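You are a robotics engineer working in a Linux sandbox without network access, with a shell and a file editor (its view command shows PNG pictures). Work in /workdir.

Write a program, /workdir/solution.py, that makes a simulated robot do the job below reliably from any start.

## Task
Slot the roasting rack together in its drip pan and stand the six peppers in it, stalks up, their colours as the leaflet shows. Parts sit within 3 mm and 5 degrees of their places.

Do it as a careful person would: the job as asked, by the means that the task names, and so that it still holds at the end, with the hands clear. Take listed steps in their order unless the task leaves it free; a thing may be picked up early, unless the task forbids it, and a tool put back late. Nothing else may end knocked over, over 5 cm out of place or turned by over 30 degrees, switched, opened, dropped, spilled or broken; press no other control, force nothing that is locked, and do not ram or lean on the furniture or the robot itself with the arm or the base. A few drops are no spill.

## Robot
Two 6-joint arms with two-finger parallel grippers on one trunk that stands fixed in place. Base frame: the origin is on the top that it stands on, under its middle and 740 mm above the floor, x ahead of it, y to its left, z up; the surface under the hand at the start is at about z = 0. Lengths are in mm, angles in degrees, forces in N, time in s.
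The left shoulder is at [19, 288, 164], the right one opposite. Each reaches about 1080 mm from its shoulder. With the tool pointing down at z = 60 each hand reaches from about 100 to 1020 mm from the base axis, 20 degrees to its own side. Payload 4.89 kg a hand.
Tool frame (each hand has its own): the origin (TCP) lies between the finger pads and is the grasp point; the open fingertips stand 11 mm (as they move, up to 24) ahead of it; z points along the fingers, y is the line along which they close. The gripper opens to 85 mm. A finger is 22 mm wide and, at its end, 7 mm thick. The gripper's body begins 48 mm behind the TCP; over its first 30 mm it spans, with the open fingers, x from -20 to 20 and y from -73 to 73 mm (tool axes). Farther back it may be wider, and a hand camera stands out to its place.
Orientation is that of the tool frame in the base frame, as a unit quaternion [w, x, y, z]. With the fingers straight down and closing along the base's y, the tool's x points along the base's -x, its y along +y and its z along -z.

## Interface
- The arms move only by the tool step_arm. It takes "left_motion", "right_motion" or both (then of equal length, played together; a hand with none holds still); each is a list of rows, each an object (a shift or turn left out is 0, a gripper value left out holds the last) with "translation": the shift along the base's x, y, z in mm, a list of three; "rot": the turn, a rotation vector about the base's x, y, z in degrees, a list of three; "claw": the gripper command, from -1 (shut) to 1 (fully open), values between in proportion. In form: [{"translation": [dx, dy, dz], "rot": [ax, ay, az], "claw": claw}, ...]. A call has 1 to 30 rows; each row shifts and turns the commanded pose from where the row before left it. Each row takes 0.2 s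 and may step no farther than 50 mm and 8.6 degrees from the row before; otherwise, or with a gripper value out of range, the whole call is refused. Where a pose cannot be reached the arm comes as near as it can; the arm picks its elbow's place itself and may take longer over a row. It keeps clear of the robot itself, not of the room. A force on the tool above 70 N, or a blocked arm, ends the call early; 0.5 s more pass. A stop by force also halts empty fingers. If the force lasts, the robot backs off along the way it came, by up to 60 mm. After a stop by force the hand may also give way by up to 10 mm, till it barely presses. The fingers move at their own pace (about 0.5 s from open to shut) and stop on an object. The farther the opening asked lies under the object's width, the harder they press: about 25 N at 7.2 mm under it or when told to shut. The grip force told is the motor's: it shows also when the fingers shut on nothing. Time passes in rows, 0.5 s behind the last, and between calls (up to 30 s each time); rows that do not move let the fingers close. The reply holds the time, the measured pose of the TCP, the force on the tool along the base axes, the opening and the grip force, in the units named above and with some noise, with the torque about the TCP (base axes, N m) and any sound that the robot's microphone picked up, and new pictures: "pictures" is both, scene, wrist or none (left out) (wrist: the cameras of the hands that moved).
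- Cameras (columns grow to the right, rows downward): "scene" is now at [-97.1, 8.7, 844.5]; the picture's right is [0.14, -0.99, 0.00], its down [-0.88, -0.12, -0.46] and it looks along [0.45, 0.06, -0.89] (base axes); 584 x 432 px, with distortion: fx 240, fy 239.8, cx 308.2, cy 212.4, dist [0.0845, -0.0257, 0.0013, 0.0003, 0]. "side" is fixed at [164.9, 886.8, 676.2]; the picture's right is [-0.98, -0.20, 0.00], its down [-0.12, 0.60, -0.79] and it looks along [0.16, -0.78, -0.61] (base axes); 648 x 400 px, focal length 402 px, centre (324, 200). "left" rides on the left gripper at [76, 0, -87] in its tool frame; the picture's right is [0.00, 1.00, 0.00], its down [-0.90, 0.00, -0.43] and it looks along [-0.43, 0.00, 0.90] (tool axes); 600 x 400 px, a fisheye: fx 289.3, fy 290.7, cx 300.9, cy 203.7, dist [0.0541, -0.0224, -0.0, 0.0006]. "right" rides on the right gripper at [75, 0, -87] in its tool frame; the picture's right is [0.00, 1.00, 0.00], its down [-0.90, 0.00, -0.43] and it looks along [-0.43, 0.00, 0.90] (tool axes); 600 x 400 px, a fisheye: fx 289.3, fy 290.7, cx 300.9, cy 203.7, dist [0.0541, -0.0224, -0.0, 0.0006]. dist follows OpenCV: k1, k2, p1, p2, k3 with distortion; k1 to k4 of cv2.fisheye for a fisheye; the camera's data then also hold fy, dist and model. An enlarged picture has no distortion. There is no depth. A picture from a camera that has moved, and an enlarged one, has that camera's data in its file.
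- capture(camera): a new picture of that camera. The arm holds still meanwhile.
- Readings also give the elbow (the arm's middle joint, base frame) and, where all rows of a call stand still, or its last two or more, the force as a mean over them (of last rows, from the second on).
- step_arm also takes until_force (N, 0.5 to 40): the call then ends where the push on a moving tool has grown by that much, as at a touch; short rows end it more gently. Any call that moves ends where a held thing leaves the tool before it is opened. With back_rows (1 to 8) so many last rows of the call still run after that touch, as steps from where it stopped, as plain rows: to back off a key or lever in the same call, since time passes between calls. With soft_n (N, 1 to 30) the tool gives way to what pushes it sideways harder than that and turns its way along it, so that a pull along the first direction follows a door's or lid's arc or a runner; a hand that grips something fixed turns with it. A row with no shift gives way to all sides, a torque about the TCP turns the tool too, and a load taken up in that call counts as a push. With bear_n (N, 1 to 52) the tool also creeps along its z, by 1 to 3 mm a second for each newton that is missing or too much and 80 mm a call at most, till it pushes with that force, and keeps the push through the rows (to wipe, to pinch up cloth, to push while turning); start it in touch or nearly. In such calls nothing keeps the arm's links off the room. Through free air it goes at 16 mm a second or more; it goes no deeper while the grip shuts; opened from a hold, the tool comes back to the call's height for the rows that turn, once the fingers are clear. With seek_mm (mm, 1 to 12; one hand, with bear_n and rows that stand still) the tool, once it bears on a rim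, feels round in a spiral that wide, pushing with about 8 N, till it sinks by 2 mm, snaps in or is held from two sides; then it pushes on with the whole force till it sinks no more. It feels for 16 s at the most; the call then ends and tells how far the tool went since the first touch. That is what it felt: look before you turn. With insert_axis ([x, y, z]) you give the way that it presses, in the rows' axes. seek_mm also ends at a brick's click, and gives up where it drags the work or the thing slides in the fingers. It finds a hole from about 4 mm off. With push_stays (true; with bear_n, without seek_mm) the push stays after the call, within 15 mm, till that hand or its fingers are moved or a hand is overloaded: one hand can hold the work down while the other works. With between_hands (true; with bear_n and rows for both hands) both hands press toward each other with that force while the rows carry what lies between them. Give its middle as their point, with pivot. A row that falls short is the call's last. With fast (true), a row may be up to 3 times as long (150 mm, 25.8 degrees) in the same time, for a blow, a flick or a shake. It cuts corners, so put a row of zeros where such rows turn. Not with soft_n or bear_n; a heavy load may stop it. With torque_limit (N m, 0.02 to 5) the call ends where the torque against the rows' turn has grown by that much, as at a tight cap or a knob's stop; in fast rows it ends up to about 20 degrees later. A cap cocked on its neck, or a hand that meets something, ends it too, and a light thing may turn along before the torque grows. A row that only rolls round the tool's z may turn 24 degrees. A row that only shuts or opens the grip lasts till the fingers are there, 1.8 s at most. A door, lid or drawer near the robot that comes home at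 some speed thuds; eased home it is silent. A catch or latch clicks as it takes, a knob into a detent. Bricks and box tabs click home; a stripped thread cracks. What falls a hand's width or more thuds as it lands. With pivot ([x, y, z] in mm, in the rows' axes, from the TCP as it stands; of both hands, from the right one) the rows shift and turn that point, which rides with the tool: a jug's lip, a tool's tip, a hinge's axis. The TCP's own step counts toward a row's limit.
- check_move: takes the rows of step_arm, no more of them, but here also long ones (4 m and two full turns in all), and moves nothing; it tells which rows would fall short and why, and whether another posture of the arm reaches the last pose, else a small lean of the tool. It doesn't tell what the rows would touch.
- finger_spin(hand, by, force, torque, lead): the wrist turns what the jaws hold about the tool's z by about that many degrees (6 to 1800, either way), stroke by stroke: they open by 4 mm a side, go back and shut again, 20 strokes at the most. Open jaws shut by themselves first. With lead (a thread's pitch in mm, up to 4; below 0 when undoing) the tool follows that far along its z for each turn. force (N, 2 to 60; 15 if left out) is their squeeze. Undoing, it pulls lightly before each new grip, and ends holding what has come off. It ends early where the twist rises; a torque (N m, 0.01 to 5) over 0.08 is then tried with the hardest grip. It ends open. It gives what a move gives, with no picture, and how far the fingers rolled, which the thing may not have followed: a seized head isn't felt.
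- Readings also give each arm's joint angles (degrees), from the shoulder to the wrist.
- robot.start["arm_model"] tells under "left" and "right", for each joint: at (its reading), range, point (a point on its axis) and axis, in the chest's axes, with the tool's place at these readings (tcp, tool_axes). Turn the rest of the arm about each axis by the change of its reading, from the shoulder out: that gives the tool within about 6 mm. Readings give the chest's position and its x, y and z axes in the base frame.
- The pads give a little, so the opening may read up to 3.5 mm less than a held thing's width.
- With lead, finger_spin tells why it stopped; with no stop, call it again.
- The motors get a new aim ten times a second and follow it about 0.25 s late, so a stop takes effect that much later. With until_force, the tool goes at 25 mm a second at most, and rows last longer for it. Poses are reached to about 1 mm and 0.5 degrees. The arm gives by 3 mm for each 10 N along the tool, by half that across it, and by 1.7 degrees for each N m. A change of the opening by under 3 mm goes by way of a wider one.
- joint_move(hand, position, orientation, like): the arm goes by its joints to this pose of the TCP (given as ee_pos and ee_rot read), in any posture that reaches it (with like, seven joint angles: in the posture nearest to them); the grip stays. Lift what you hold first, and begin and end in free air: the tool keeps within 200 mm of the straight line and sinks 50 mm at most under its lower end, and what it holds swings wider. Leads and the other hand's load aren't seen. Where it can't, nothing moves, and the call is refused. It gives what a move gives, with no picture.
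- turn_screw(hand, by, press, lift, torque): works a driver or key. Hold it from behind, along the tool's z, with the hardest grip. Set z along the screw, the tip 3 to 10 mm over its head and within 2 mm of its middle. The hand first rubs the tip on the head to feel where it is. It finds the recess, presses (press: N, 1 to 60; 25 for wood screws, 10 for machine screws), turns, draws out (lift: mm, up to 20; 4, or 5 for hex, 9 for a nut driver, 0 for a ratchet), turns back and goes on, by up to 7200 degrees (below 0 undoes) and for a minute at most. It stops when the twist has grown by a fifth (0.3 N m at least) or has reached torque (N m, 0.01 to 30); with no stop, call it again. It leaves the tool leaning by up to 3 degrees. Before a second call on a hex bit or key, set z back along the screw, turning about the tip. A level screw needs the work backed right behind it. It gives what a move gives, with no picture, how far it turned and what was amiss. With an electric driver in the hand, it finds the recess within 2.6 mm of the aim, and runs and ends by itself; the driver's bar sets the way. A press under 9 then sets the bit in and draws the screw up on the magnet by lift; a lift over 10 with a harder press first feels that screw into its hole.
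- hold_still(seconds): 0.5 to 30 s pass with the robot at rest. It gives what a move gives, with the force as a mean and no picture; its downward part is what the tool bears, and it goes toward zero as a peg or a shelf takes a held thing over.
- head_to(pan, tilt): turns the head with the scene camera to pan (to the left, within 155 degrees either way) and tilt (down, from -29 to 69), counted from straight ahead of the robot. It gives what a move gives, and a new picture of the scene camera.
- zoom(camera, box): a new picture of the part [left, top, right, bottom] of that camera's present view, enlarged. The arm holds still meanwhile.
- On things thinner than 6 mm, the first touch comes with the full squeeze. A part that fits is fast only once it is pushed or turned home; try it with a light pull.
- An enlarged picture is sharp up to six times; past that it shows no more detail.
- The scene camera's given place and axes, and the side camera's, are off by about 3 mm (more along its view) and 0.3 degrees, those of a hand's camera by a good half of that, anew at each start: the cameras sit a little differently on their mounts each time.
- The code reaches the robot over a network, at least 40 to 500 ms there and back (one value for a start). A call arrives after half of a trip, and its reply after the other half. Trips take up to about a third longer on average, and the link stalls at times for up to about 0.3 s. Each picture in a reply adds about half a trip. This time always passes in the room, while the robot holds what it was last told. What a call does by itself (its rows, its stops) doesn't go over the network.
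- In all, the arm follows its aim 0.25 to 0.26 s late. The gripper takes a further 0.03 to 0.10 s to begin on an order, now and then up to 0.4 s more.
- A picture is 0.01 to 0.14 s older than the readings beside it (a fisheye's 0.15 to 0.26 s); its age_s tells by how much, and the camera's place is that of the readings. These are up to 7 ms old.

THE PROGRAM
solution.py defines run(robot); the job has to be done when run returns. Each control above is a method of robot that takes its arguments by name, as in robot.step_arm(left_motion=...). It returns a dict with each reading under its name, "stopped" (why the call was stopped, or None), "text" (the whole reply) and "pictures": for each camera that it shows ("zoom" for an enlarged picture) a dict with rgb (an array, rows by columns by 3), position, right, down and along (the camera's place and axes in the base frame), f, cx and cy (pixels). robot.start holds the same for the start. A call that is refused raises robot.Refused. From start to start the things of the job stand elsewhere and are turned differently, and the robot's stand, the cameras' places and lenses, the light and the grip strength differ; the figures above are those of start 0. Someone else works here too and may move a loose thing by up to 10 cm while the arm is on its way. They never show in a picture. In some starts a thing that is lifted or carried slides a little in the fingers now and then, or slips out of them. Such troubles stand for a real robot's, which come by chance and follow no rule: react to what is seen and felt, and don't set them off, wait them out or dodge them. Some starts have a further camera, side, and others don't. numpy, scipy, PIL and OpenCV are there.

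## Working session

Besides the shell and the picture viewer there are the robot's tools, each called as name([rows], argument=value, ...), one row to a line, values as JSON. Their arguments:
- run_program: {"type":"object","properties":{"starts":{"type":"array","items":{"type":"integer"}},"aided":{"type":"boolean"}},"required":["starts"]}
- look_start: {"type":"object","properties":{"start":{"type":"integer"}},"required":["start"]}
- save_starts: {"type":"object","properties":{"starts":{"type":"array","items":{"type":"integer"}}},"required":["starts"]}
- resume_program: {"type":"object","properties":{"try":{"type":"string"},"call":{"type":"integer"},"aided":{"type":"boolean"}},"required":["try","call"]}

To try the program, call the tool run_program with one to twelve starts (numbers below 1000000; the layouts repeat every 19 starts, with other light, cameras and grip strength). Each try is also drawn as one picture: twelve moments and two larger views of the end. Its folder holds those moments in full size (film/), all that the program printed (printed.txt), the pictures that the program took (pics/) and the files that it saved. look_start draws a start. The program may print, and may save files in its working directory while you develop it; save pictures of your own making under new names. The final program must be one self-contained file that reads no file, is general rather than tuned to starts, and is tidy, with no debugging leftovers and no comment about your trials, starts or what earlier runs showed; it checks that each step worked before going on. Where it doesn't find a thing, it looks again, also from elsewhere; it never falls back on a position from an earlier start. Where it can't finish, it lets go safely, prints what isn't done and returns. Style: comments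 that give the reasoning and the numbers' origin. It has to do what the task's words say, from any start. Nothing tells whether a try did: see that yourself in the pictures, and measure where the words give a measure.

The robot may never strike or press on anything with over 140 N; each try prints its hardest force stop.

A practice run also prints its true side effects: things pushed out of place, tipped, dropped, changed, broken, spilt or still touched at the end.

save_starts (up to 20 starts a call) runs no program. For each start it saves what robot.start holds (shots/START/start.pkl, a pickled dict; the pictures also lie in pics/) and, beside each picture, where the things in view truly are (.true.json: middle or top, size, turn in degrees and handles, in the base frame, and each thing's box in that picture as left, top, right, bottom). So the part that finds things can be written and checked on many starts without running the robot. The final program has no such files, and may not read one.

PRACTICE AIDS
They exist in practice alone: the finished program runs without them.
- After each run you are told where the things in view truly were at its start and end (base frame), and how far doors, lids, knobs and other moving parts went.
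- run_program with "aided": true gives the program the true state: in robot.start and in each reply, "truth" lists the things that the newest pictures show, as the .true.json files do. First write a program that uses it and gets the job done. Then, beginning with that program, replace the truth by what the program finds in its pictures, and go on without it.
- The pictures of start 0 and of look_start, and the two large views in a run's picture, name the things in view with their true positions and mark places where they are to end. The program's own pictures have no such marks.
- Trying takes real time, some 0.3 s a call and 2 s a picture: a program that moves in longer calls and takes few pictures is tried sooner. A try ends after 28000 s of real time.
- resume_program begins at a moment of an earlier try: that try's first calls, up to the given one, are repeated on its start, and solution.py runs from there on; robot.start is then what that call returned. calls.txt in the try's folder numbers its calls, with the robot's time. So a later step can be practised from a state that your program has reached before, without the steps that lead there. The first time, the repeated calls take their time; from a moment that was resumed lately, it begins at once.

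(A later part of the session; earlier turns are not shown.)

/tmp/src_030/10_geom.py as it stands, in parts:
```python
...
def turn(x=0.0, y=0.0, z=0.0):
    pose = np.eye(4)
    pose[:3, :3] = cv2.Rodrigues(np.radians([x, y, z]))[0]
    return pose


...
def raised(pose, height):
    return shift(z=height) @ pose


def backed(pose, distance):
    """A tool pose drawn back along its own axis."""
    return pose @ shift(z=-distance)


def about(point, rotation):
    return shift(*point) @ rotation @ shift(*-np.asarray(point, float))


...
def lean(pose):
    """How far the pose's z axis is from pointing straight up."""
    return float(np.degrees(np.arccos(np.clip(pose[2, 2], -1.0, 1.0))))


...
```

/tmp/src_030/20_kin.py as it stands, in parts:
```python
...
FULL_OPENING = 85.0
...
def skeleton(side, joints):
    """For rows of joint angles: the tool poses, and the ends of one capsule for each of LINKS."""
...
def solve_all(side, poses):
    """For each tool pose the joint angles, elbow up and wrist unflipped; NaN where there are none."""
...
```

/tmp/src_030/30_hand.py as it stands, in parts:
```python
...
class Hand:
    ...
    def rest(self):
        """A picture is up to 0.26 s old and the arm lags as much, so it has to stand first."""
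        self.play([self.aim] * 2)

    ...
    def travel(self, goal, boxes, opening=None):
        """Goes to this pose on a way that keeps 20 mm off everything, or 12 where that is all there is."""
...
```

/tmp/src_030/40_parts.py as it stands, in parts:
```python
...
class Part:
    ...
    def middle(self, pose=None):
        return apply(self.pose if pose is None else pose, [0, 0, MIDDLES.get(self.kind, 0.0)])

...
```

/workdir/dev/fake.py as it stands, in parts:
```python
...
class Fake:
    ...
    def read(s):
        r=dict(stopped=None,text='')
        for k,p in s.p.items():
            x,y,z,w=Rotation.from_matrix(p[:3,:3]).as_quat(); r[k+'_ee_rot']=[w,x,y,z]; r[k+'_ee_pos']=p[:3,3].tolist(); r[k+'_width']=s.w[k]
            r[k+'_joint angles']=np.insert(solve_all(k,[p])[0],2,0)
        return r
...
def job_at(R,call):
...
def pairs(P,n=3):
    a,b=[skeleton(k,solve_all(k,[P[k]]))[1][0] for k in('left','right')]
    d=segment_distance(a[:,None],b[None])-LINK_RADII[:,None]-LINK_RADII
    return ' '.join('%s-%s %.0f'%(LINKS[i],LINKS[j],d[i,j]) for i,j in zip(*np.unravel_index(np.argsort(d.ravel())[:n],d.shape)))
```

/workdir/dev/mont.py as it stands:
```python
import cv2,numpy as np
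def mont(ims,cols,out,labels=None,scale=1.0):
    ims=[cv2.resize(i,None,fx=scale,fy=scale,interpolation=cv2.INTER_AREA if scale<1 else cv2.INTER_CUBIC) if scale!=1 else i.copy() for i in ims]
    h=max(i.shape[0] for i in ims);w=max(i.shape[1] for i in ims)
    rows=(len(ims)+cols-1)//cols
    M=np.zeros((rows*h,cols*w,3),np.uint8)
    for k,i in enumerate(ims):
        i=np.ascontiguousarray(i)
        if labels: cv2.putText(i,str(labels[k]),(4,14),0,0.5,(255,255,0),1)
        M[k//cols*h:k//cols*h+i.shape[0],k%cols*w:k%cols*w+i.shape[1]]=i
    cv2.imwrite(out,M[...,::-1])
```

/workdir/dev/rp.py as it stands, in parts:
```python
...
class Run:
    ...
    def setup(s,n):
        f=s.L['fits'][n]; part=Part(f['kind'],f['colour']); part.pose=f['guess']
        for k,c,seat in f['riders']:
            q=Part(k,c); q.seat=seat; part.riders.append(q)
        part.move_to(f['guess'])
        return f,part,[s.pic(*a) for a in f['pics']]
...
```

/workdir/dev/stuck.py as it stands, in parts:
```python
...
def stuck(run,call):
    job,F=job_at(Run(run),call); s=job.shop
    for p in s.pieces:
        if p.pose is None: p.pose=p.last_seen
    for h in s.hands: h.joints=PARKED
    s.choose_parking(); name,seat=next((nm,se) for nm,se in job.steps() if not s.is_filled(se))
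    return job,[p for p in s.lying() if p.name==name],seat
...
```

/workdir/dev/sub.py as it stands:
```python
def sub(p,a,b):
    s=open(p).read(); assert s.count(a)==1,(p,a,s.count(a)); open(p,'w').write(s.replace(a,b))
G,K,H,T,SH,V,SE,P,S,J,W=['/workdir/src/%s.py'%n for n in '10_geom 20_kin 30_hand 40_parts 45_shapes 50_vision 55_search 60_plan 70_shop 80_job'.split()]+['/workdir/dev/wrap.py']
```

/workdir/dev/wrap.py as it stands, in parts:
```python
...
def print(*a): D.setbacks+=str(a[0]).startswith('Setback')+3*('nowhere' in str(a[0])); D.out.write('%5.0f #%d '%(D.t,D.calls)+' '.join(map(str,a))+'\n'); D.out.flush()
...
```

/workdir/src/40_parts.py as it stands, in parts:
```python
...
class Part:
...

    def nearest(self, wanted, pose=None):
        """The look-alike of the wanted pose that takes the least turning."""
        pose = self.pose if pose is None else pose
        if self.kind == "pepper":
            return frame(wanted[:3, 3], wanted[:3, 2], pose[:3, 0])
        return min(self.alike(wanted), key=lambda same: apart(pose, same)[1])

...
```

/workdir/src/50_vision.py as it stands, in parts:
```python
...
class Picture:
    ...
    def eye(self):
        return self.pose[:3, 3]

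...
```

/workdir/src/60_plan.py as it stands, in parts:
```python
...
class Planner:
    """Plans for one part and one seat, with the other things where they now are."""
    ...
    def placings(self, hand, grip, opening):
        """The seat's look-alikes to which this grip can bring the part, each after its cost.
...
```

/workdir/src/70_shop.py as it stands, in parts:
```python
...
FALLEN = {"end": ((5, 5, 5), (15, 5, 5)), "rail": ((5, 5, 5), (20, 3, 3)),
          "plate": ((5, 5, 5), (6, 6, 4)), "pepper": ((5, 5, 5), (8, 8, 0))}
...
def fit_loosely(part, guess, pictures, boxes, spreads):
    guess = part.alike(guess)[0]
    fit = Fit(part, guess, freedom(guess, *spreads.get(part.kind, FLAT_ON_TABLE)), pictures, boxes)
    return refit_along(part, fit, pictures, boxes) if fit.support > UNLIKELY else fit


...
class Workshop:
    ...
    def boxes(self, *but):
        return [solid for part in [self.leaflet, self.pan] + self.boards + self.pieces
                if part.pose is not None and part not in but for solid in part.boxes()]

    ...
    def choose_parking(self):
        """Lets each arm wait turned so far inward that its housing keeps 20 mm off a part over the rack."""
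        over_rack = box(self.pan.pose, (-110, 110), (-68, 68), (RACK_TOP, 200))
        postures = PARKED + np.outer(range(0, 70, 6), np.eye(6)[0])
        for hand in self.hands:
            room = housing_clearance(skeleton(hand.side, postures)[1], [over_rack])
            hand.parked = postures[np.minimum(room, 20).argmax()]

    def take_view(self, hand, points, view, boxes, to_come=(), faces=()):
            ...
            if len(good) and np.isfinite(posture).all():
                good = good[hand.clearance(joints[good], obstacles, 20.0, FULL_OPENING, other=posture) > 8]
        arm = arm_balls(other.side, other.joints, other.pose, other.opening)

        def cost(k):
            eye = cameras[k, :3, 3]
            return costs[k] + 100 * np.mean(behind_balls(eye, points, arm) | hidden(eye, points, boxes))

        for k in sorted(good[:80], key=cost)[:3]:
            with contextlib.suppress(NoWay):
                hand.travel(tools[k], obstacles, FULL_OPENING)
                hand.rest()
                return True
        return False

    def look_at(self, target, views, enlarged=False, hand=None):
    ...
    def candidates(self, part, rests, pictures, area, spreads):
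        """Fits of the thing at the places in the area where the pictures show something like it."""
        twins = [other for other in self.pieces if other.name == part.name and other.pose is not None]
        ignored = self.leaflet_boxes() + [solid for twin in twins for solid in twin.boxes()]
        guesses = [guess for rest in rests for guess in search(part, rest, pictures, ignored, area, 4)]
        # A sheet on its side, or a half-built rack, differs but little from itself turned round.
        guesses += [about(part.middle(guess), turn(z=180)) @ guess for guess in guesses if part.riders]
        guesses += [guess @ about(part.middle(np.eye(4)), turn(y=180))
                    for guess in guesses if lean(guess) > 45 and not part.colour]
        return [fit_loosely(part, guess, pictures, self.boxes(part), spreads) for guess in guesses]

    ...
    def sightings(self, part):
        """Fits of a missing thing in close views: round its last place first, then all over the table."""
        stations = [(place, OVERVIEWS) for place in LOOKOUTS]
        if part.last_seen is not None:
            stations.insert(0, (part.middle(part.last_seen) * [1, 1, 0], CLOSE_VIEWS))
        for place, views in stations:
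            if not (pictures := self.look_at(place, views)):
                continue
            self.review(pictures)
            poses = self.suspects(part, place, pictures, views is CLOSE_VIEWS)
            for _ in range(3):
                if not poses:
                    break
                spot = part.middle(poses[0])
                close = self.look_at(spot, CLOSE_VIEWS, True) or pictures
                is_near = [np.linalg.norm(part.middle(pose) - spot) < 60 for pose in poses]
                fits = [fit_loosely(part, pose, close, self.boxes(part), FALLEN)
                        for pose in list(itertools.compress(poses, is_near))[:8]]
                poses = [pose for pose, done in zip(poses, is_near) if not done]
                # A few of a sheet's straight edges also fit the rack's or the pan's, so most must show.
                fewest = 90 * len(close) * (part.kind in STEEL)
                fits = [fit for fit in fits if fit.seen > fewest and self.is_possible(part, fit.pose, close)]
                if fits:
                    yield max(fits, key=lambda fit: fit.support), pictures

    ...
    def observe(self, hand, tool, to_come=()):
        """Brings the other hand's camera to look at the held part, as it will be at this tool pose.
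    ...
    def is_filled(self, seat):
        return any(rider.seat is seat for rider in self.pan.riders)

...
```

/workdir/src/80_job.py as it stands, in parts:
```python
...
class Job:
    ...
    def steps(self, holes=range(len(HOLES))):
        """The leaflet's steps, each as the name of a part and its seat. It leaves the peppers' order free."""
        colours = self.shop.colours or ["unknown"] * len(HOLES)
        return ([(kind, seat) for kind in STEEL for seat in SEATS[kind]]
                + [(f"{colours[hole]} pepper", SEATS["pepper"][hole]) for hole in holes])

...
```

```bash
cd /workdir; grep -v "creep False\|sightings" runs/034_start414/log.txt | cut -c1-160 | awk '$1>=950 && $1<=1330' | head -70; echo; grep -v "creep False\|sightings" runs/034_start413/log.txt | cut -c1-200 | awk '$1>=570 && $1<=720 || $1>=925 && $1<=975'
```

```text
  950 #481    gripped w=3.8
  952 #483 EVENT letting fall at [213.0 457.9  40.2]
  957 #486 Setback: the rail has slipped out of the left hand.
  964 #490   locate rail
 1034 #515   board rack board err[ 0.2 -0.0  0.5] yaw0.3 lean0.0/0
 1034 #515   board pepper board at [ 285.1 -123.7   11.5]
 1034 #515   located rail True err[-0.5  0.7 -1.5] yaw0.4 lean0.5/180
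 1034 #515  take rail left cost 60 at [212.5 458.7  24.5] tip [-46.8  -0.0  25.5] dir [ 7.7  0.0 -6.4]  cpu 190
 1050 #520      fit634 take rail s0.81 n168 moved[ 0.5 -2.2  0.0] err[ 0.0 -1.4 -1.5] yaw0.4 lean0.6/180
 1060 #525    gripped w=4.2
 1066 #528  hand_over left rail
 1079 #536      fit636(2) measure rail s0.71 n234 moved[-0.1  2.1  1.3] 0.5deg err[ 0.0  1.0 -0.2] yaw0.3 lean17.7/162
 1079 #536  take rail right cost 8 at [380.0 402.0 141.8] tip [ 0.6  0.0 10.1] dir [-2.6 -0.0 -9.7]  cpu 192
 1085 #541      fit639(2) measure rail s0.63 n131 moved[-0.1  0.9 -0.1] 0.6deg err[-0.0  2.0 -0.3] yaw0.4 lean17.1/162
 1094 #546    gripped w=3.9
 1099 #549  insert right rail
 1117 #559      fit643(2) measure rail s0.57 n237 moved[-0.2 -2.0 -0.9] 0.9deg err[ 0.5 -0.1 -0.5] yaw0.3 lean1.1/179
 1121 #563      fit647(2) measure rail s0.66 n233 moved[ 0.1 -0.2  0.3] 0.3deg err[ 0.0  0.4 -0.0] yaw0.2 lean0.5/180
 1133 #569      touch f4 short 18.0 [0.3, -0.7, 0.6]
 1134 #572      fit651(2) measure rail s0.74 n184 moved[-0.2 -0.1  0.1] 0.3deg err[ 0.4  0.2 -0.4] yaw0.1 lean0.2/179
 1137 #573      touch f4 short 18.0 [-0.6, -0.1, 1.1]
 1138 #576      fit655(2) measure rail s0.74 n184 moved[-0.0 -0.0  0.1] 0.2deg err[ 0.5  0.3 -0.4] yaw0.2 lean0.3/179
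 1141 #577      touch f7 short 18.1 [1.3, 0.6, -0.2]
 1142 #580      fit659(2) measure rail s0.74 n183 moved[-0.0  0.1 -0.0] 0.3deg err[ 0.4  0.3 -0.4] yaw0.2 lean0.4/179
 1142 #580    lower False height 15.6 w=3.9
 1147 #584      fit663(2) measure rail s0.70 n227 moved[ 0.3  0.3 -0.0] 0.2deg err[ 0.0 -0.1 -0.0] yaw0.2 lean0.5/179
 1159 #590      touch f4 short 18.4 [0.6, -0.2, 0.4]
 1160 #593      fit667(2) measure rail s0.75 n188 moved[ 0.2 -0.6 -0.0] 0.1deg err[-0.0  0.3 -0.3] yaw0.2 lean0.1/179
 1162 #594      touch f4 short 18.2 [0.2, -1.2, 0.4]
 1164 #597      fit670(2) measure rail s0.76 n186 moved[ 0.1  0.0 -0.1] 0.2deg err[ 0.0  0.1 -0.4] yaw0.2 lean0.2/179
 1167 #598      touch f7 short 18.1 [-0.9, 1.3, -0.7]
 1168 #601      fit674(2) measure rail s0.76 n187 moved[ 0.1  0.3 -0.0] 0.1deg err[ 0.2  0.6 -0.4] yaw0.3 lean0.3/179
 1168 #601    lower False height 15.6 w=3.9
 1173 #605      fit679(2) measure rail s0.69 n228 moved[-0.1 -0.1 -0.0] 0.1deg err[-0.0  0.2 -0.3] yaw0.2 lean0.4/179
 1184 #611      touch f4 short 18.6 [-0.3, -0.4, 1.4]
 1185 #614      fit683(2) measure rail s0.76 n181 moved[ 0.0 -0.1 -0.0] 0.1deg err[ 0.8  0.0 -0.4] yaw0.3 lean0.3/178
 1188 #615      touch f4 short 18.1 [-0.3, -0.5, 0.5]
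 1189 #618      fit687(2) measure rail s0.76 n180 moved[ 0.0  0.1 -0.0] 0.1deg err[ 0.9  0.2 -0.5] yaw0.2 lean0.3/178
 1192 #619      touch f7 short 17.9 [0.3, 0.5, 1.1]
 1193 #622      fit691(2) measure rail s0.75 n180 moved[-0.0  0.1  0.1] 0.0deg err[ 1.0 -0.4 -0.5] yaw0.2 lean0.2/178
 1193 #622    lower False height 15.5 w=3.9
 1198 #626      fit694(2) measure rail s0.70 n230 moved[0.0 0.3 0.1] 0.0deg err[ 0.6  0.5 -0.1] yaw0.3 lean0.2/178
 1208 #632      touch f4 short 30.3 [0.7, 0.9, -0.7]
 1209 #635      fit699(2) measure rail s0.72 n220 moved[-0.0 -0.1 -0.1] 0.1deg err[ 0.8  0.2 -0.3] yaw0.2 lean0.4/179
 1214 #636      touch f4 short 18.0 [1.1, -1.0, 0.3]
 1215 #639      fit702(2) measure rail s0.74 n188 moved[0.0 0.3 0.2] 0.0deg err[ 0.9  0.3 -0.3] yaw0.2 lean0.5/179
 1218 #640      touch f7 short 18.2 [0.7, -0.6, 0.7]
 1219 #643      fit707(2) measure rail s0.74 n187 moved[-0.1 -0.3 -0.1] 0.1deg err[ 0.9  0.4 -0.4] yaw0.2 lean0.5/179
 1219 #643    lower False height 15.6 w=3.9
 1223 #647      fit711(2) measure rail s0.69 n228 moved[ 0.1 -0.2 -0.0] 0.1deg err[ 0.7  0.2 -0.0] yaw0.2 lean0.3/179
 1235 #653      touch f4 short 18.1 [0.5, 0.8, 1.4]
 1236 #656      fit715(2) measure rail s0.75 n187 moved[ 0.1  0.1 -0.3] 0.1deg err[ 0.7  0.1 -0.5] yaw0.2 lean0.0/179
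 1239 #657      touch f4 short 17.9 [-0.8, 0.6, 0.6]
 1240 #660      fit719(2) measure rail s0.75 n188 moved[ 0.1 -0.0  0.1] 0.0deg err[ 0.8  0.0 -0.5] yaw0.2 lean0.0/179
 1243 #661      touch f7 short 18.0 [0.4, 0.0, 0.9]
 1244 #664      fit723(2) measure rail s0.76 n184 moved[-0.0  0.5 -0.1] 0.0deg err[ 0.0  0.8 -0.6] yaw0.2 lean0.0/179
 1244 #664    lower False height 15.4 w=3.9
 1249 #668      fit727(2) measure rail s0.71 n229 moved[-0.2 -0.6  0.0] 0.0deg err[ 0.7 -0.1 -0.4] yaw0.2 lean0.2/179
 1258 #674      touch f4 short 33.6 [-0.1, 1.1, -0.6]
 1259 #677      fit731(2) measure rail s0.70 n227 moved[-0.1 -0.0  0.1] 0.1deg err[ 0.1  0.2 -0.8] yaw0.2 lean0.0/179
 1259 #677    lower False height 31.2 w=3.9
 1262 #678 Setback: the rail does not go in.
 1267 #681  insert right rail
 1282 #691      fit735(2) measure rail s0.68 n232 moved[-0.1  0.3  0.2] 0.1deg err[ 0.2  0.0 -0.7] yaw0.3 lean0.1/179
 1294 #697      touch f4 short 18.3 [-0.8, 0.8, 0.4]
 1295 #700      fit739(2) measure rail s0.75 n190 moved[ 0.1 -0.1  0.2] 0.1deg err[ 0.9  0.3 -0.2] yaw0.2 lean0.1/179
 1297 #701      touch f4 short 18.3 [-0.3, -0.2, 0.4]
 1298 #704      fit743(2) measure rail s0.75 n189 moved[ 0.1  0.0 -0.1] 0.0deg err[ 0.0  0.5 -0.3] yaw0.2 lean0.1/179
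 1301 #705      touch f7 short 18.2 [0.0, 0.1, 0.8]
 1302 #708      fit746(2) measure rail s0.75 n190 moved[ 0.0  0.2 -0.0] 0.0deg err[ 1.0  0.6 -0.3] yaw0.2 lean0.1/179

  570 #306   board rack board err[ 0.4 -2.4  0.5] yaw0.4 lean0.0/0
  570 #306   board pepper board at [ 287.4 -122.6   11.5]
  570 #306   located rail True err[ 0.5  0.1 -1.3] yaw0.4 lean0.5/0
  583 #308  take rail right cost 0 at [240.5 461.1  36.7] tip [0.0 0.0 7.4] dir [  0.0   0.0 -10.0]  cpu 103
  592 #314      fit420 take rail s0.83 n166 moved[ 1.0 -0.4 -0.0] err[ 1.5 -0.3 -1.4] yaw0.3 lean0.8/0
  601 #319    gripped w=4.0
  603 #320  insert right rail
  608 #322   NO VIEW left [293.5 227.3  96.5] ((67.1770027413583, 247.1770027413583), 42, 280)
  608 #322 Setback: the left hand finds no view of the rail.
  630 #323  insert right rail
  632 #325   NO VIEW left [293.5 227.3  96.5] ((67.1770027413583, 247.1770027413583), 42, 280)
  632 #325 Setback: the left hand finds no view of the rail.
  653 #326  insert right rail
  655 #328   NO VIEW left [293.5 227.3  96.5] ((67.1770027413583, 247.1770027413583), 42, 280)
  655 #328 Setback: the left hand finds no view of the rail.
  678 #329  insert right rail
  680 #331   NO VIEW left [293.5 227.3  96.5] ((67.1770027413583, 247.1770027413583), 42, 280)
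  680 #331 Setback: the left hand finds no view of the rail.
  702 #332  lay_down right rail
  941 #446      fit548 take rail s0.63 n400 moved[-0.1 -1.0 -0.4] err[-0.0 -0.7 -1.8] yaw0.3 lean115.7/115
  950 #451      touch f4 short 8.7 [-0.7, 0.3, 0.3]
  955 #454    OFF (8.714979524857139, 0.5842210087451114) time_s: 955.3 | left_ee_pos: [221.4, 541.5, 52.3] | left_ee_rot: [0.046, 0.711, 0.688, -0.137] | left_wrist_force: [0.2, 1.0, -0.2] | left_mea
  956 #455    OFF (8.714979524857139, 0.5842210087451114) time_s: 955.3 | left_ee_pos: [221.4, 541.5, 52.3] | left_ee_rot: [0.046, 0.711, 0.688, -0.137] | left_wrist_force: [0.2, 1.0, -0.2] | left_mea
  956 #455 Setback: the left hand was stopped: it fell short.
  960 #457    OFF (8.623119188909367, 0.74269652790528) time_s: 960.0 | left_ee_pos: [227.9, 552.3, 91.8] | left_ee_rot: [0.052, 0.712, 0.687, -0.135] | left_wrist_force: [0.2, -1.1, 0.4] | left_wrist
  961 #458    OFF (8.623119188909367, 0.74269652790528) time_s: 960.0 | left_ee_pos: [227.9, 552.3, 91.8] | left_ee_rot: [0.052, 0.712, 0.687, -0.135] | left_wrist_force: [0.2, -1.1, 0.4] | left_wrist
  961 #458  take rail left cost 76 at [215.0 463.3  17.2] tip [78.4  1.6 15.4] dir [-2.6 -9.1  3.2] touch cpu 247
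  971 #463      fit550 take rail s0.17 n404 moved[ 1.5 -0.9  3.1] !!err[-8.5 -2.6  1.3] yaw2.0 lean115.7/115
  971 #463 Setback: the rail is not where it was.
```

```bash
cd /workdir; cat dev/stuck.py; cat dev/slip.py; for s in 412 416; do grep -v "creep False\|sightings" runs/034_start$s/log.txt | cut -c1-160 | awk '$1>=545 && $1<=900' | tail -24; done
```

```text
exec(open('/workdir/dev/fake.py').read())
def stuck(run,call):
    job,F=job_at(Run(run),call); s=job.shop
    for p in s.pieces:
        if p.pose is None: p.pose=p.last_seen
    for h in s.hands: h.joints=PARKED
    s.choose_parking(); name,seat=next((nm,se) for nm,se in job.steps() if not s.is_filled(se))
    return job,[p for p in s.lying() if p.name==name],seat
CASES=[('033_start411',120),('033_start402',2000),('033_start405',181)]
# the first search's pictures in plain runs: three captures in a row after the survey
import glob,cv2,sys,numpy as np,os
rows=[]
for r in sys.argv[1:]:
    d='/workdir/runs/'+r
    f=sorted(glob.glob(d+'/pics/*.png'),key=lambda s:int(s.split('/')[-1].split('_')[0]))
    kinds=[os.path.basename(x)[:-4].split('_')[1] for x in f]
    first=[i for i,k in enumerate(kinds) if k=='zoom'][1]
    for i in range(first,len(f)-5):
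        if kinds[i]==kinds[i+1]==kinds[i+2]!='zoom' and kinds[i+3]=='zoom':
            print(r,os.path.basename(f[i])); ims=[cv2.imread(x) for x in (f[i-1],f[i+3],f[i+4],f[i+5])]
            rows.append(np.hstack([cv2.resize(m,(380,380),interpolation=cv2.INTER_AREA) for m in ims])); cv2.putText(rows[-1],r,(5,20),0,.7,(255,255,255),2)
cv2.imwrite('/tmp/o.png',np.vstack(rows))
  627 #348      fit455(2) measure rail s0.65 n247 moved[0.2 1.3 0.4] 0.3deg err[-0.0  0.8  0.0] yaw-0.0 lean7.6/8
  627 #348  take rail right cost 8 at [378.9 401.8 141.0] tip [ 0.6  0.0 10.1] dir [-2.6 -0.0 -9.7]  cpu 117
  634 #353      fit456(2) measure rail s0.60 n153 moved[ 0.2 -0.8 -4.2] 1.4deg !!err[ 0.1  0.0 -4.2] yaw0.0 lean6.2/8
  642 #358    gripped w=3.9
  647 #361  insert right rail
  664 #371      fit461(2) measure rail s0.65 n222 moved[ 0.9 -0.9  2.6] 1.5deg err[ 1.0 -0.1 -0.1] yaw0.4 lean1.5/2
  668 #375      fit465(2) measure rail s0.66 n217 moved[ 0.3 -0.1 -0.2] 0.2deg err[ 1.2 -0.6 -0.4] yaw0.3 lean0.2/0
  681 #382      touch f4 short 1.8 [-0.5, -0.1, 0.8]
  682 #385      fit469(2) measure rail s0.79 n151 moved[0.3 0.4 0.1] 0.2deg err[ 1.1 -0.2 -0.7] yaw0.4 lean0.0/0
  682 #385    lower True height -0.7 w=3.9
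  688 #391      fit472 sits rail s0.81 n204 moved[ 0.3  0.2 -0.7] err[ 1.3 -0.1 -0.7] yaw0.4 lean1.3/0
  688 #391  ==> accept rail True
  688 #391 Setback: no rail lay so that it could be gripped.
  700 #393   locate rail
  771 #422   board rack board err[-0.7  0.6  0.5] yaw-0.2 lean0.0/0
  771 #422   board pepper board at [ 290.6 -123.9   11.5]
  771 #422   located rail True err[ 0.2  0.5 -1.4] yaw-0.1 lean115.8/115
  771 #422 Setback: no rail lay so that it could be gripped.
  771 #422   locate rail
  845 #448   board rack board err[-0.7  0.4  0.5] yaw-0.4 lean0.0/0
  845 #448   board pepper board at [ 290.6 -123.9   11.5]
  845 #448   located rail True err[ 0.6  0.3 -1.3] yaw-0.0 lean114.7/115
  845 #448 Setback: no rail lay so that it could be gripped.
  845 #448   locate rail
  655 #357   board rack board at [327.5 405.3  11.5]
  655 #357   board pepper board err[ 0.6  1.0 -0.5] yaw-0.0 lean0.0/0
  655 #357   located yellow pepper True err[0.4 0.7 0.4] yaw-92.7 lean82.9/84
  655 #357   locate green pepper
  697 #381   board rack board at [327.5 405.3  11.5]
  697 #381   board pepper board err[ 0.3  1.3 -0.5] yaw-0.1 lean0.0/0
  697 #381   located green pepper True err[-0.1 -0.2 -1.9] yaw88.3 lean85.9/84
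  697 #381 Setback: no end lay so that it could be gripped.
  697 #381   locate end
  748 #405   board rack board at [327.5 405.3  11.5]
  748 #405   board pepper board err[ 0.7  0.9 -0.5] yaw-0.0 lean0.0/0
  748 #405   located end True err[ 0.2  0.0 -1.4] yaw-0.1 lean98.0/98
  748 #405 Setback: no end lay so that it could be gripped.
  748 #405   locate end
  810 #430   board rack board at [327.5 405.3  11.5]
  810 #430   board pepper board err[ 0.6  0.9 -0.5] yaw-0.0 lean0.0/0
  810 #430   located end True err[-0.0  0.6 -2.0] yaw-0.0 lean97.6/98
  810 #430 Setback: no end lay so that it could be gripped.
  810 #430   locate end
  862 #454   board rack board at [329.4 402.9  11.5]
  862 #454   board pepper board err[ 1.3  1.5 -0.5] yaw-0.0 lean0.0/0
  862 #454   located end True err[ 0.3  0.6 -1.7] yaw-0.1 lean97.6/98
  862 #454 Setback: no end lay so that it could be gripped.
  862 #454   locate end
```

```bash
cd /workdir; python3 - <<'P'
import glob,cv2,numpy as np
rows=[]
for r in ('034_start412','034_start416'):
    f=sorted(glob.glob(f'runs/{r}/pics/*zoom.png'),key=lambda s:int(s.split('/')[-1].split('_')[0]))
    rows.append(np.hstack([cv2.resize(cv2.imread(x),(440,440),interpolation=cv2.INTER_AREA) for x in f[-3:]]))
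cv2.imwrite('/tmp/o.png',np.vstack(rows))
P
cat dev/fake.py; cat dev/rp.py; sed -n 452,460p runs/034_start413/calls.txt | cut -c1-400
```

```text
# a perfect robot without cameras, started from a logged state
exec(open('/workdir/dev/rp.py').read().split("if __name__")[0])
class Stop(Exception): pass
class Fake:
    class Refused(Exception): pass
    def __init__(s,aims,widths=(85,85)):
        s.p=dict(zip(('left','right'),aims)); s.w=dict(zip(('left','right'),widths)); s.trace=[]; s.start=s.read(); s.start['pictures']={}
    def read(s):
        r=dict(stopped=None,text='')
        for k,p in s.p.items():
            x,y,z,w=Rotation.from_matrix(p[:3,:3]).as_quat(); r[k+'_ee_rot']=[w,x,y,z]; r[k+'_ee_pos']=p[:3,3].tolist(); r[k+'_width']=s.w[k]
            r[k+'_joint angles']=np.insert(solve_all(k,[p])[0],2,0)
        return r
    def step_arm(s,**k):
        side='left' if 'left_motion' in k else 'right'
        for row in k[side+'_motion']:
            s.p[side]=moved(s.p[side],row['translation'],row['rot']); s.trace.append((side,dict(s.p)))
        return s.read()
    def check_move(s,**k): return s.read()
    def capture(s,**k): raise Stop
    zoom=capture
def job_at(R,call):
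    st=[s for s in R.L['states'] if s['call']<=call][-1]
    P=st['parts']; w=[85 if h[1] is None else 31.5 if P[h[1]][1] else 4 for h in st['hands']]
    F=Fake([h[3] for h in st['hands']],w); job=Job(F); s=job.shop
    s.pieces=[Part(k,c) for k,c,*_ in P[4:]]; A=[s.leaflet,s.pan]+s.boards+s.pieces
    for p,(k,c,pose,last,seat) in zip(A,P):
        p.pose,p.last_seen=pose,last
        if seat is not None: p.seat=SEATS[k][seat]; s.pan.riders.append(p)
    s.colours,s.homes=st['colours'],st['homes']
    for h,(m,i,g,aim) in zip(s.hands,st['hands']): h.mount,h.part,h.grip,h.aim,h.asked=m,None if i is None else A[i],g,aim,0
    return job,F
def pairs(P,n=3):
    a,b=[skeleton(k,solve_all(k,[P[k]]))[1][0] for k in('left','right')]
    d=segment_distance(a[:,None],b[None])-LINK_RADII[:,None]-LINK_RADII
    return ' '.join('%s-%s %.0f'%(LINKS[i],LINKS[j],d[i,j]) for i,j in zip(*np.unravel_index(np.argsort(d.ravel())[:n],d.shape)))
# replay of logged pictures and fits
import pickle,glob,time,sys,json,os
from PIL import Image
sys.path.insert(0,'/workdir/dev')
from mont import mont
for f in sorted(glob.glob('/workdir/src/[0-9]*.py')): exec(compile(open(f).read(),f,'exec'))
np.set_printoptions(precision=2,suppress=True,linewidth=200)
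class Run:
    def __init__(s,r):
        s.dir=glob.glob(f'/workdir/runs/{r}')[0]; s.L=pickle.load(open(s.dir+'/log.pkl','rb'))
        fs=sorted((f for f in glob.glob(s.dir+'/pics/*.json') if not f.endswith('.true.json')),key=lambda f:int(os.path.basename(f).split('_')[0]))
        s.files=[f for f in fs if not os.path.basename(f).startswith('000_')]
    def pic(s,i,pose=None,slack=None):
        l=s.L['pics'][i]; off=s.L.get('off',0)
        f=s.files[i+off]; assert l['cam'] in os.path.basename(f),(f,l['cam'],l['call'])
        d=json.load(open(f)); d['rgb']=np.array(Image.open(f[:-4]+'png').convert('RGB'))
        p=Picture(d,l['balls'].astype(float),l['mount']); p.id=i; p.truth=l['truth']; p.file=f
        if pose is not None: p.pose,p.slack=pose,slack
        return p
    def setup(s,n):
        f=s.L['fits'][n]; part=Part(f['kind'],f['colour']); part.pose=f['guess']
        for k,c,seat in f['riders']:
            q=Part(k,c); q.seat=seat; part.riders.append(q)
        part.move_to(f['guess'])
        return f,part,[s.pic(*a) for a in f['pics']]
    def refit(s,n):
        f,part,pics=s.setup(n); return Fit(part,f['guess'],f['free'],pics,f['boxes'])
def draw(pic,part,pose,boxes=(),scale=1.0,gamma=0.8,crop=True):
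    im=np.clip(255*(pic.rgb/255)**gamma,0,255).astype(np.uint8); im=cv2.resize(im,None,fx=scale,fy=scale,interpolation=cv2.INTER_CUBIC)
    p,d,o,t,_=visible_contour(pic,part,pose,boxes)
    if not len(p): return im
    lev,places,w,pix,t=find_edges(pic,part,pose,boxes,2.5)
    m=(w*np.exp(-.5*(places/np.hypot(.5,.6*pix)[:,None])**2)).max(1)/np.where(t,1,.7)
    uv=(pic.project(p)+.5)*scale-.5
    for (u,v),tt,mm in zip(uv,t,m): cv2.circle(im,(int(u*16),int(v*16)),18 if tt else 12,(0,255,0) if mm>.45 else (255,0,0) if tt else (255,0,255),-1,cv2.LINE_AA,4)
    if crop:
        a=np.maximum(uv.min(0)-25,0).astype(int); b=(uv.max(0)+25).astype(int); im=im[a[1]:b[1],a[0]:b[0]]
    return im
def row(ims,h=None):
    h=h or max(i.shape[0] for i in ims)
    return np.hstack([cv2.resize(i,(int(i.shape[1]*h/i.shape[0]),h),interpolation=cv2.INTER_AREA if i.shape[0]>h else cv2.INTER_CUBIC) for i in ims])
def stack(rows):
    w=max(r.shape[1] for r in rows); return np.vstack([np.pad(r,((0,0),(0,w-r.shape[1]),(0,0))) for r in rows])
def save(im,name='/tmp/o.png'): Image.fromarray(im).save(name)
def showfits(R,ns,h=420,redo=False):
    rows=[]
    for n in ns:
        f,part,pics=R.setup(n); pose=f['pose']; sup=f['support']
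        if redo: F=Fit(part,f['guess'],f['free'],pics,f['boxes']); pose=F.pose; sup=F.support
        print(n,f['by'],part.name,'s%.2f -> %.2f'%(f['support'],sup),f['seen'])
        rows.append(row([draw(p,part,pose,f['boxes'],2.0) for p in pics],h))
    save(stack(rows))
if __name__=='__main__':
    showfits(Run(sys.argv[1]),[int(a) for a in sys.argv[2:]],redo=True)
452 950.9 s step_arm
453 952.7 s step_arm
454 955.3 s step_arm
455 956.4 s hold_still
456 958.2 s step_arm
457 960.0 s step_arm
458 961.1 s hold_still
459 968.5 s check_move
460 969.9 s step_arm
```

View /tmp/o.png

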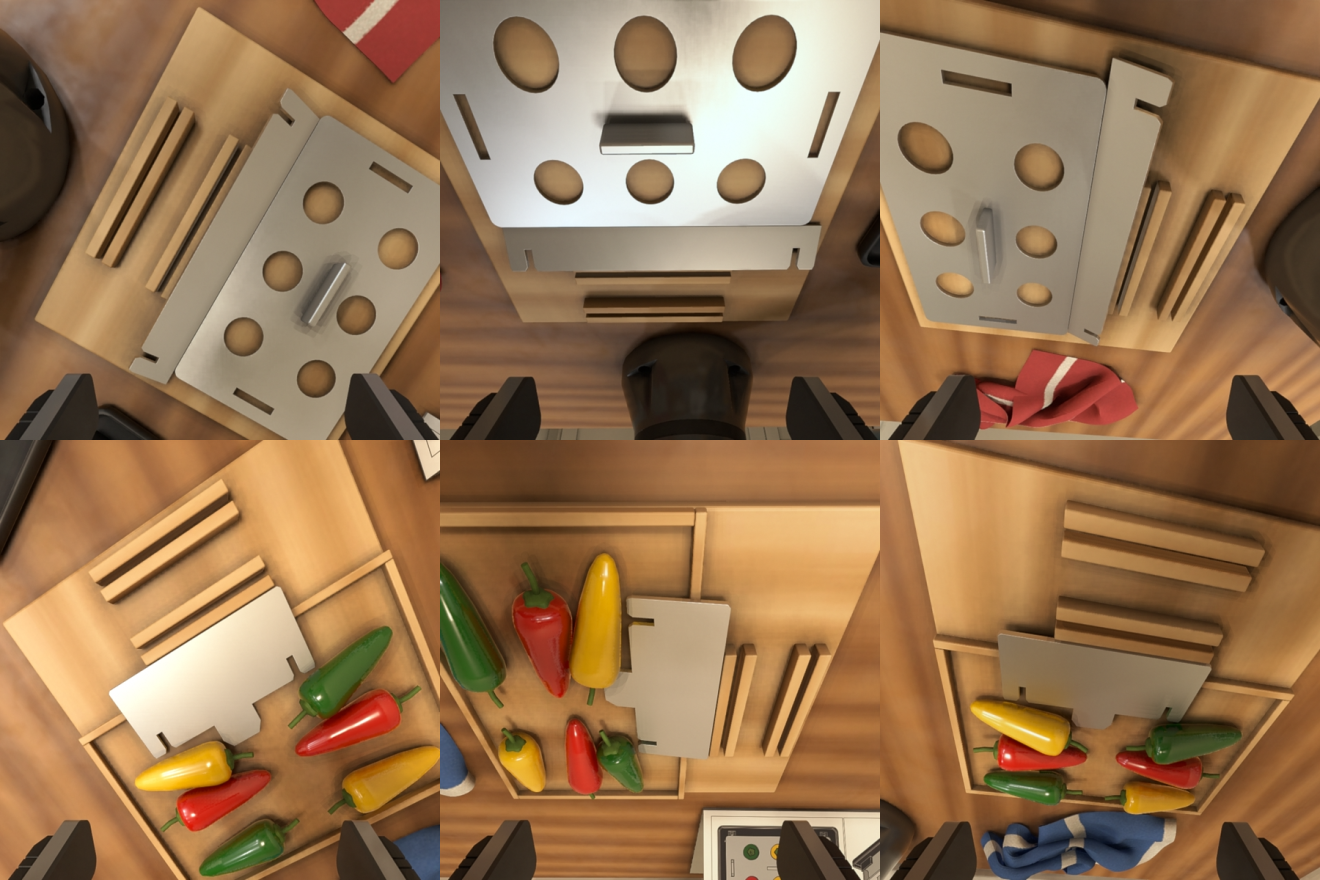

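```bash
cd /workdir; cat dev/sub.py; cat > /tmp/t1.py <<'P'
exec(open('/workdir/dev/stuck.py').read())
R=Run('034_start413'); job,F=job_at(R,324); s=job.shop; s.choose_parking()
L,Rr=s.hands; hand=Rr; part=hand.part
print([st['call'] for st in R.L['states']], L.joints, Rr.joints, L.parked)
name,seat=next((nm,se) for nm,se in job.steps() if not s.is_filled(se))
pl=Planner(s,part,seat)
for c,wanted in pl.placings(hand,hand.grip,hand.loose):
    place=wanted@hand.grip; print('cost',c)
    for nm,p in (('now',hand.pose),('hover',raised(place,62)),('place',place),('back',backed(place,50))):
        print(nm,solve_all('right',[p])[0],pairs(dict(left=skeleton('left',L.parked)[0][0],right=p)))
    _c=Hand.clearance
    def cl(h,j,*a,**k):
        r=_c(h,j,*a,**k)
        if len(j)>3 and 'other' in k: print('   n',len(j),'ok',(r>8).sum(),(r>0).sum(),'max',r.max())
        return r
    Hand.clearance=cl
    _t=Hand.travel
    def tr(h,*a):
        try: _t(h,*a); print('travel ok')
        except NoWay as e: print('noway',solve_all(h.side,[a[0]])[0]); raise
    Hand.travel=tr
    t=time.time(); print(s.observe(hand,raised(place,62),[place,backed(place,50)]),time.time()-t)
P
python3 /tmp/t1.py
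```

```text
def sub(p,a,b):
    s=open(p).read(); assert s.count(a)==1,(p,a,s.count(a)); open(p,'w').write(s.replace(a,b))
G,K,H,T,SH,V,SE,P,S,J,W=['/workdir/src/%s.py'%n for n in '10_geom 20_kin 30_hand 40_parts 45_shapes 50_vision 55_search 60_plan 70_shop 80_job'.split()]+['/workdir/dev/wrap.py']
[73, 89, 129, 152, 169, 209, 231, 256, 276, 320, 323, 326, 329, 332, 349, 363, 393, 414, 458, 466, 508, 529] [ -6.04 -22.01  81.96  59.83  89.89   0.03] [ 58.94  28.28  79.07 107.35  90.   -98.23] [ -6. -22.  82.  60.  90.   0.]
cost 0.7356005774079375
now [ 58.94  28.28  79.07 107.35  90.   -98.23] tips-wrist3 54 tips-wrist2 62 knuckles-wrist3 93
hover [ 58.94  30.95  83.48 114.43  90.   -98.23] tips-wrist3 96 tips-wrist2 109 shoulder-palm 127
place [ 58.94  34.92  87.14 122.06  90.   -98.23] shoulder-palm 120 shoulder-wrist3 124 shoulder-knuckles 135
back [ 58.94  31.64  84.29 115.93  90.   -98.23] tips-wrist3 107 tips-wrist2 120 shoulder-palm 124
   n 726 ok 43 65 max 51.8969636482183
   n 43 ok 34 37 max 51.8969636482183
   n 34 ok 32 33 max 54.167499571925134
   n 32 ok 32 32 max 51.8969636482183
noway [-76.84  -9.58 116.46  47.3   73.8   91.65]
noway [-89.39  -1.5  123.09  48.4   79.83   3.05]
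travel ok
True 13.86818528175354
cost 5.235600577407938
now [ 58.94  28.28  79.07 107.35  90.   -98.23] tips-wrist3 54 tips-wrist2 62 knuckles-wrist3 93
hover [ 58.94  30.95  83.48 114.43  90.    81.77] shoulder-camera 73 upper-camera 87 tips-wrist3 96
place [ 58.94  34.92  87.14 122.06  90.    81.77] shoulder-camera 62 upper-camera 76 shoulder-palm 120
back [ 58.94  31.64  84.29 115.93  90.    81.77] shoulder-camera 69 upper-camera 83 tips-wrist3 107Traceback (most recent call last):
  File "/tmp/t1.py", line 22, in <module>
    t=time.time(); print(s.observe(hand,raised(place,62),[place,backed(place,50)]),time.time()-t)
                         ~~~~~~~~~^^^^^^^^^^^^^^^^^^^^^^^^^^^^^^^^^^^^^^^^^^^^^^^^
  File "/workdir/src/70_shop.py", line 356, in observe
    return self.take_view(hand.other, points, view, self.boxes(part), [tool, *to_come], faces)
           ~~~~~~~~~~~~~~^^^^^^^^^^^^^^^^^^^^^^^^^^^^^^^^^^^^^^^^^^^^^^^^^^^^^^^^^^^^^^^^^^^^^
  File "/workdir/src/70_shop.py", line 159, in take_view
    good = good[hand.clearance(joints[good], obstacles, 20.0, FULL_OPENING, other=posture) > 8]
                ~~~~~~~~~~~~~~^^^^^^^^^^^^^^^^^^^^^^^^^^^^^^^^^^^^^^^^^^^^^^^^^^^^^^^^^^^^
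  File "/tmp/t1.py", line 13, in cl
    r=_c(h,j,*a,**k)
  File "/tmp/t1.py", line 13, in cl
    r=_c(h,j,*a,**k)
  File "/tmp/t1.py", line 13, in cl
    r=_c(h,j,*a,**k)
  [Previous line repeated 994 more times]
RecursionError: maximum recursion depth exceeded
```

```bash
cd /workdir; cat > /tmp/t1.py <<'P'
exec(open('/workdir/dev/stuck.py').read())
exec(open('/workdir/src/70_shop.py').read().replace("key=cost)[:3]","key=cost)[:32]"))
R=Run('034_start413'); job,F=job_at(R,324); s=job.shop; s.choose_parking()
L,Rr=s.hands; hand=Rr; part=hand.part
name,seat=next((nm,se) for nm,se in job.steps() if not s.is_filled(se))
pl=Planner(s,part,seat)
c,wanted=next(pl.placings(hand,hand.grip,hand.loose))
place=wanted@hand.grip
_t=Hand.travel
Hand.play=lambda *a,**k:False
def tr(h,*a):
    t=time.time()
    try: _t(h,*a); r='ok'
    except NoWay as e: r='--'
    print(r,solve_all(h.side,[a[0]])[0],a[0][:3,3],'%.1f'%(time.time()-t)); raise NoWay
Hand.travel=tr
print(s.observe(hand,raised(place,62),[place,backed(place,50)]))
P
python3 /tmp/t1.py; grep -c "NO VIEW" runs/0[23]*/log.txt | grep -v ":0"; grep -l "finds no view" runs/03[01]*/printed.txt
```

```text
-- [-76.84  -9.58 116.46  47.3   73.8   91.65] [291.43 524.67 265.35] 6.3
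-- [-89.39  -1.5  123.09  48.4   79.83   3.05] [238.04 541.77 218.88] 6.2
ok [  91.99  -39.34  138.82   94.67  139.23 -161.82] [102.16 214.8  262.24] 0.5
ok [ 105.52  -28.77  122.16   73.9   136.34 -142.09] [ 39.31 191.93 322.46] 0.4
ok [  -3.23   -2.5    81.75   57.59   83.65 -164.45] [439.22 280.38 401.24] 0.3
ok [ 68.63 -52.7  137.45 102.15 124.46 168.8 ] [138.32 227.96 296.89] 0.7
ok [ 68.88 -49.46 150.86 122.22 132.61  60.68] [166.42 227.34 231.82] 0.5
ok [  86.18  -42.71  121.58   83.54  127.87 -169.81] [ 88.61 209.87 369.7 ] 0.4
ok [ 62.88 -52.38 135.33 100.37 120.31  58.13] [145.31 227.34 302.12] 0.2
ok [ 88.76 -45.05 139.92  96.18 136.52  88.19] [105.8  227.34 266.82] 0.3
ok [ -0.82   0.99  77.75  51.69  86.02 -54.65] [433.19 274.52 405.  ] 0.2
ok [ 85.35 -44.7  121.42  79.91 124.41  84.36] [ 78.43 227.34 362.34] 0.2
ok [108.94 -33.87 124.78  72.   133.35 116.51] [ 27.86 227.34 311.82] 0.3
ok [ 83.53 -72.38 150.04 103.33 133.78 157.06] [109.41 280.99 262.24] 0.3
ok [111.44  -8.2  117.31  61.94 134.34  49.4 ] [  1.03 173.68 265.35] 0.5
ok [  78.75  -45.04  152.95  120.77  138.19 -107.02] [145.63 227.34 208.72] 0.6
ok [ 116.96  -49.85  131.04   70.74  138.57 -154.33] [ 42.53 280.99 322.46] 0.5
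ok [ 91.6  -43.53 140.3   94.9  139.44 -87.54] [104.48 227.34 265.35] 0.2
ok [ 50.34 -48.48 115.44  81.79 107.16  48.09] [138.4  227.34 401.24] 0.2
ok [ 79.61 -28.19 110.96  75.48 126.85 -77.96] [118.35 163.6  383.18] 0.2
ok [  9.33   6.21  72.1   51.    90.53 -63.42] [440.91 223.9  405.  ] 0.3
ok [ 46.04 -53.61 118.7   87.88 105.48 150.02] [146.06 230.78 405.  ] 0.3
ok [  66.89  -51.74  136.31  101.31  124.02 -118.26] [143.72 227.34 300.96] 0.4
ok [  79.34  -46.15  120.95   82.87  126.71 -103.34] [107.11 227.34 383.18] 0.4
ok [-6.38 -2.82 81.91 53.85 79.2  84.07] [430.84 280.99 405.  ] 0.0
ok [ 19.03   9.08  68.91  51.14  95.23 -72.6 ] [430.84 173.68 405.  ] 0.2
ok [120.91 -55.45 131.75  65.01 135.45 105.66] [ 43.88 318.19 311.82] 0.8
ok [128.3  -25.78 129.51  58.77 136.6   46.3 ] [  0.32 276.94 265.35] 0.7
ok [111.76 -39.27 125.85  65.19 135.66  16.87] [ 39.31 262.75 322.46] 0.5
ok [13.97  7.89 70.21 50.85 87.96 66.35] [433.19 180.15 405.  ] 0.4
ok [113.54 -58.83 131.21  68.24 139.34 -84.56] [ 66.17 310.07 338.16] 0.7
ok [ 4.05  3.64 75.1  52.16 83.39 75.36] [440.91 230.78 405.  ] 0.3
False
runs/020_start114/log.txt:3
runs/027_start142/log.txt:1
runs/029_start206/log.txt:5
runs/029_start207/log.txt:1
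runs/033_start409/log.txt:4
runs/034_start413/log.txt:4
```

```bash
cd /workdir; cp -r src /tmp/src_034; python3 - <<'E'
exec(open('dev/sub.py').read())
sub(S,'''        for k in sorted(good[:80], key=cost)[:3]:
            with contextlib.suppress(NoWay):
                hand.travel(tools[k], obstacles, FULL_OPENING)
                hand.rest()
                return True
        return False
''','''        good = sorted(good[:80], key=cost)
        while good:
            with contextlib.suppress(NoWay):
                hand.travel(tools[good[0]], obstacles, FULL_OPENING)
                hand.rest()
                return True
            # What bars the way to one view also bars it to those with the arm swung about as far.
            good = [k for k in good if abs(joints[k, 0] - joints[good[0], 0]) > 20]
        return False
''')
sub(S,'''        # A sheet on its side, or a half-built rack, differs but little from itself turned round.
        guesses += [about(part.middle(guess), turn(z=180)) @ guess for guess in guesses if part.riders]
        guesses += [guess @ about(part.middle(np.eye(4)), turn(y=180))
                    for guess in guesses if lean(guess) > 45 and not part.colour]
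''','''        # A sheet on its side, or a half-built rack, differs but little from itself turned round.
        guesses += [about(part.middle(guess), turn(z=180)) @ guess for guess in guesses if part.riders]
        guesses += [part.upside_down(guess) for guess in guesses if lean(guess) > 45 and not part.colour]
''')
sub(S,'''                poses = [pose for pose, done in zip(poses, is_near) if not done]
''','''                poses = [pose for pose, done in zip(poses, is_near) if not done]
                if part.kind == "rail":  # only its two slots tell which way up it is
                    best = max(fits, key=lambda fit: fit.evidence)
                    fits.append(fit_loosely(part, part.upside_down(best.pose), close, self.boxes(part), FALLEN))
''')
sub(T,'''    def nearest(self, wanted, pose=None):''','''    def upside_down(self, pose):
        return pose @ about(self.middle(np.eye(4)), turn(y=180))

    def nearest(self, wanted, pose=None):''')
E
cat > /tmp/t2.py <<'P'
exec(open('/workdir/dev/rp.py').read().split("if __name__")[0])
for d in sorted(glob.glob('/workdir/runs/03[34]*')):
    R=Run(os.path.basename(d)); G={}
    for n,f in enumerate(R.L['fits']):
        if f['kind']=='rail' and f['by'].endswith('<sightings') and f['seen']>270: G.setdefault(f['call'],[]).append(n)
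    for call,ns in list(G.items())[:3]:
        n=max(ns,key=lambda n:R.L['fits'][n]['support']); f,part,pics=R.setup(n)
        if f['support']<.5: continue
        a=fit_loosely(part,f['pose'],pics,f['boxes'],FALLEN); b=fit_loosely(part,part.upside_down(f['pose']),pics,f['boxes'],FALLEN)
        T=[t for p in pics for t in p.truth if t['name']=='rack rail']; t=min(T,key=lambda t:np.linalg.norm(t['centre']-part.middle(f['pose']))) if T else {'tilt':-1}
        print(d[-12:],call,'as is %.2f lean %.0f | flipped %.2f lean %.0f | true %d'%(a.support,lean(a.pose),b.support,lean(b.pose),t['tilt']))
P
python3 /tmp/t2.py
```

```text
033_start400 96 as is 0.80 lean 0 | flipped 0.68 lean 175 | true 0
033_start400 321 as is 0.78 lean 0 | flipped 0.66 lean 178 | true 0
033_start400 369 as is 0.80 lean 92 | flipped 0.65 lean 88 | true 90
033_start401 366 as is 0.81 lean 0 | flipped 0.68 lean 180 | true 0
033_start402 96 as is 0.80 lean 0 | flipped 0.67 lean 176 | true 0
033_start402 275 as is 0.78 lean 92 | flipped 0.63 lean 88 | true 90
033_start402 322 as is 0.63 lean 64 | flipped 0.51 lean 116 | true 64
033_start403 239 as is 0.83 lean 0 | flipped 0.70 lean 179 | true 0
033_start404 305 as is 0.67 lean 1 | flipped 0.59 lean 178 | true 0
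033_start405 330 as is 0.78 lean 3 | flipped 0.70 lean 177 | true 0
033_start406 357 as is 0.77 lean 88 | flipped 0.62 lean 92 | true 90
033_start407 306 as is 0.61 lean 1 | flipped 0.55 lean 179 | true 0
033_start408 275 as is 0.80 lean 93 | flipped 0.66 lean 87 | true 91
033_start409 300 as is 0.83 lean 94 | flipped 0.68 lean 86 | true 92
033_start410 261 as is 0.77 lean 102 | flipped 0.64 lean 78 | true 100
034_start412 327 as is 0.74 lean 119 | flipped 0.60 lean 61 | true 118
034_start412 422 as is 0.61 lean 118 | flipped 0.47 lean 62 | true 115
034_start412 448 as is 0.61 lean 115 | flipped 0.45 lean 65 | true 115
034_start413 306 as is 0.79 lean 0 | flipped 0.67 lean 179 | true 0
034_start413 440 as is 0.65 lean 116 | flipped 0.50 lean 64 | true 115
034_start413 492 as is 0.71 lean 116 | flipped 0.54 lean 64 | true 115
034_start414 403 as is 0.67 lean 117 | flipped 0.54 lean 63 | true 116
034_start414 515 as is 0.74 lean 1 | flipped 0.75 lean 179 | true 180
034_start414 1127 as is 0.74 lean 4 | flipped 0.76 lean 176 | true 176
034_start415 362 as is 0.81 lean 0 | flipped 0.68 lean 179 | true 0
034_start415 453 as is 0.81 lean 0 | flipped 0.67 lean 177 | true 0
034_start416 584 as is 0.83 lean 0 | flipped 0.69 lean 180 | true 0
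034_start416 725 as is 0.80 lean 0 | flipped 0.69 lean 178 | true 0
034_start416 808 as is 0.83 lean 1 | flipped 0.73 lean 179 | true 0
034_start417 293 as is 0.81 lean 0 | flipped 0.69 lean 179 | true 0
034_start418 360 as is 0.80 lean 1 | flipped 0.69 lean 179 | true 0
034_start418 448 as is 0.79 lean 1 | flipped 0.68 lean 179 | true 0
034_start419 341 as is 0.80 lean 1 | flipped 0.67 lean 179 | true 0
034_start419 431 as is 0.79 lean 89 | flipped 0.63 lean 91 | true 90
```

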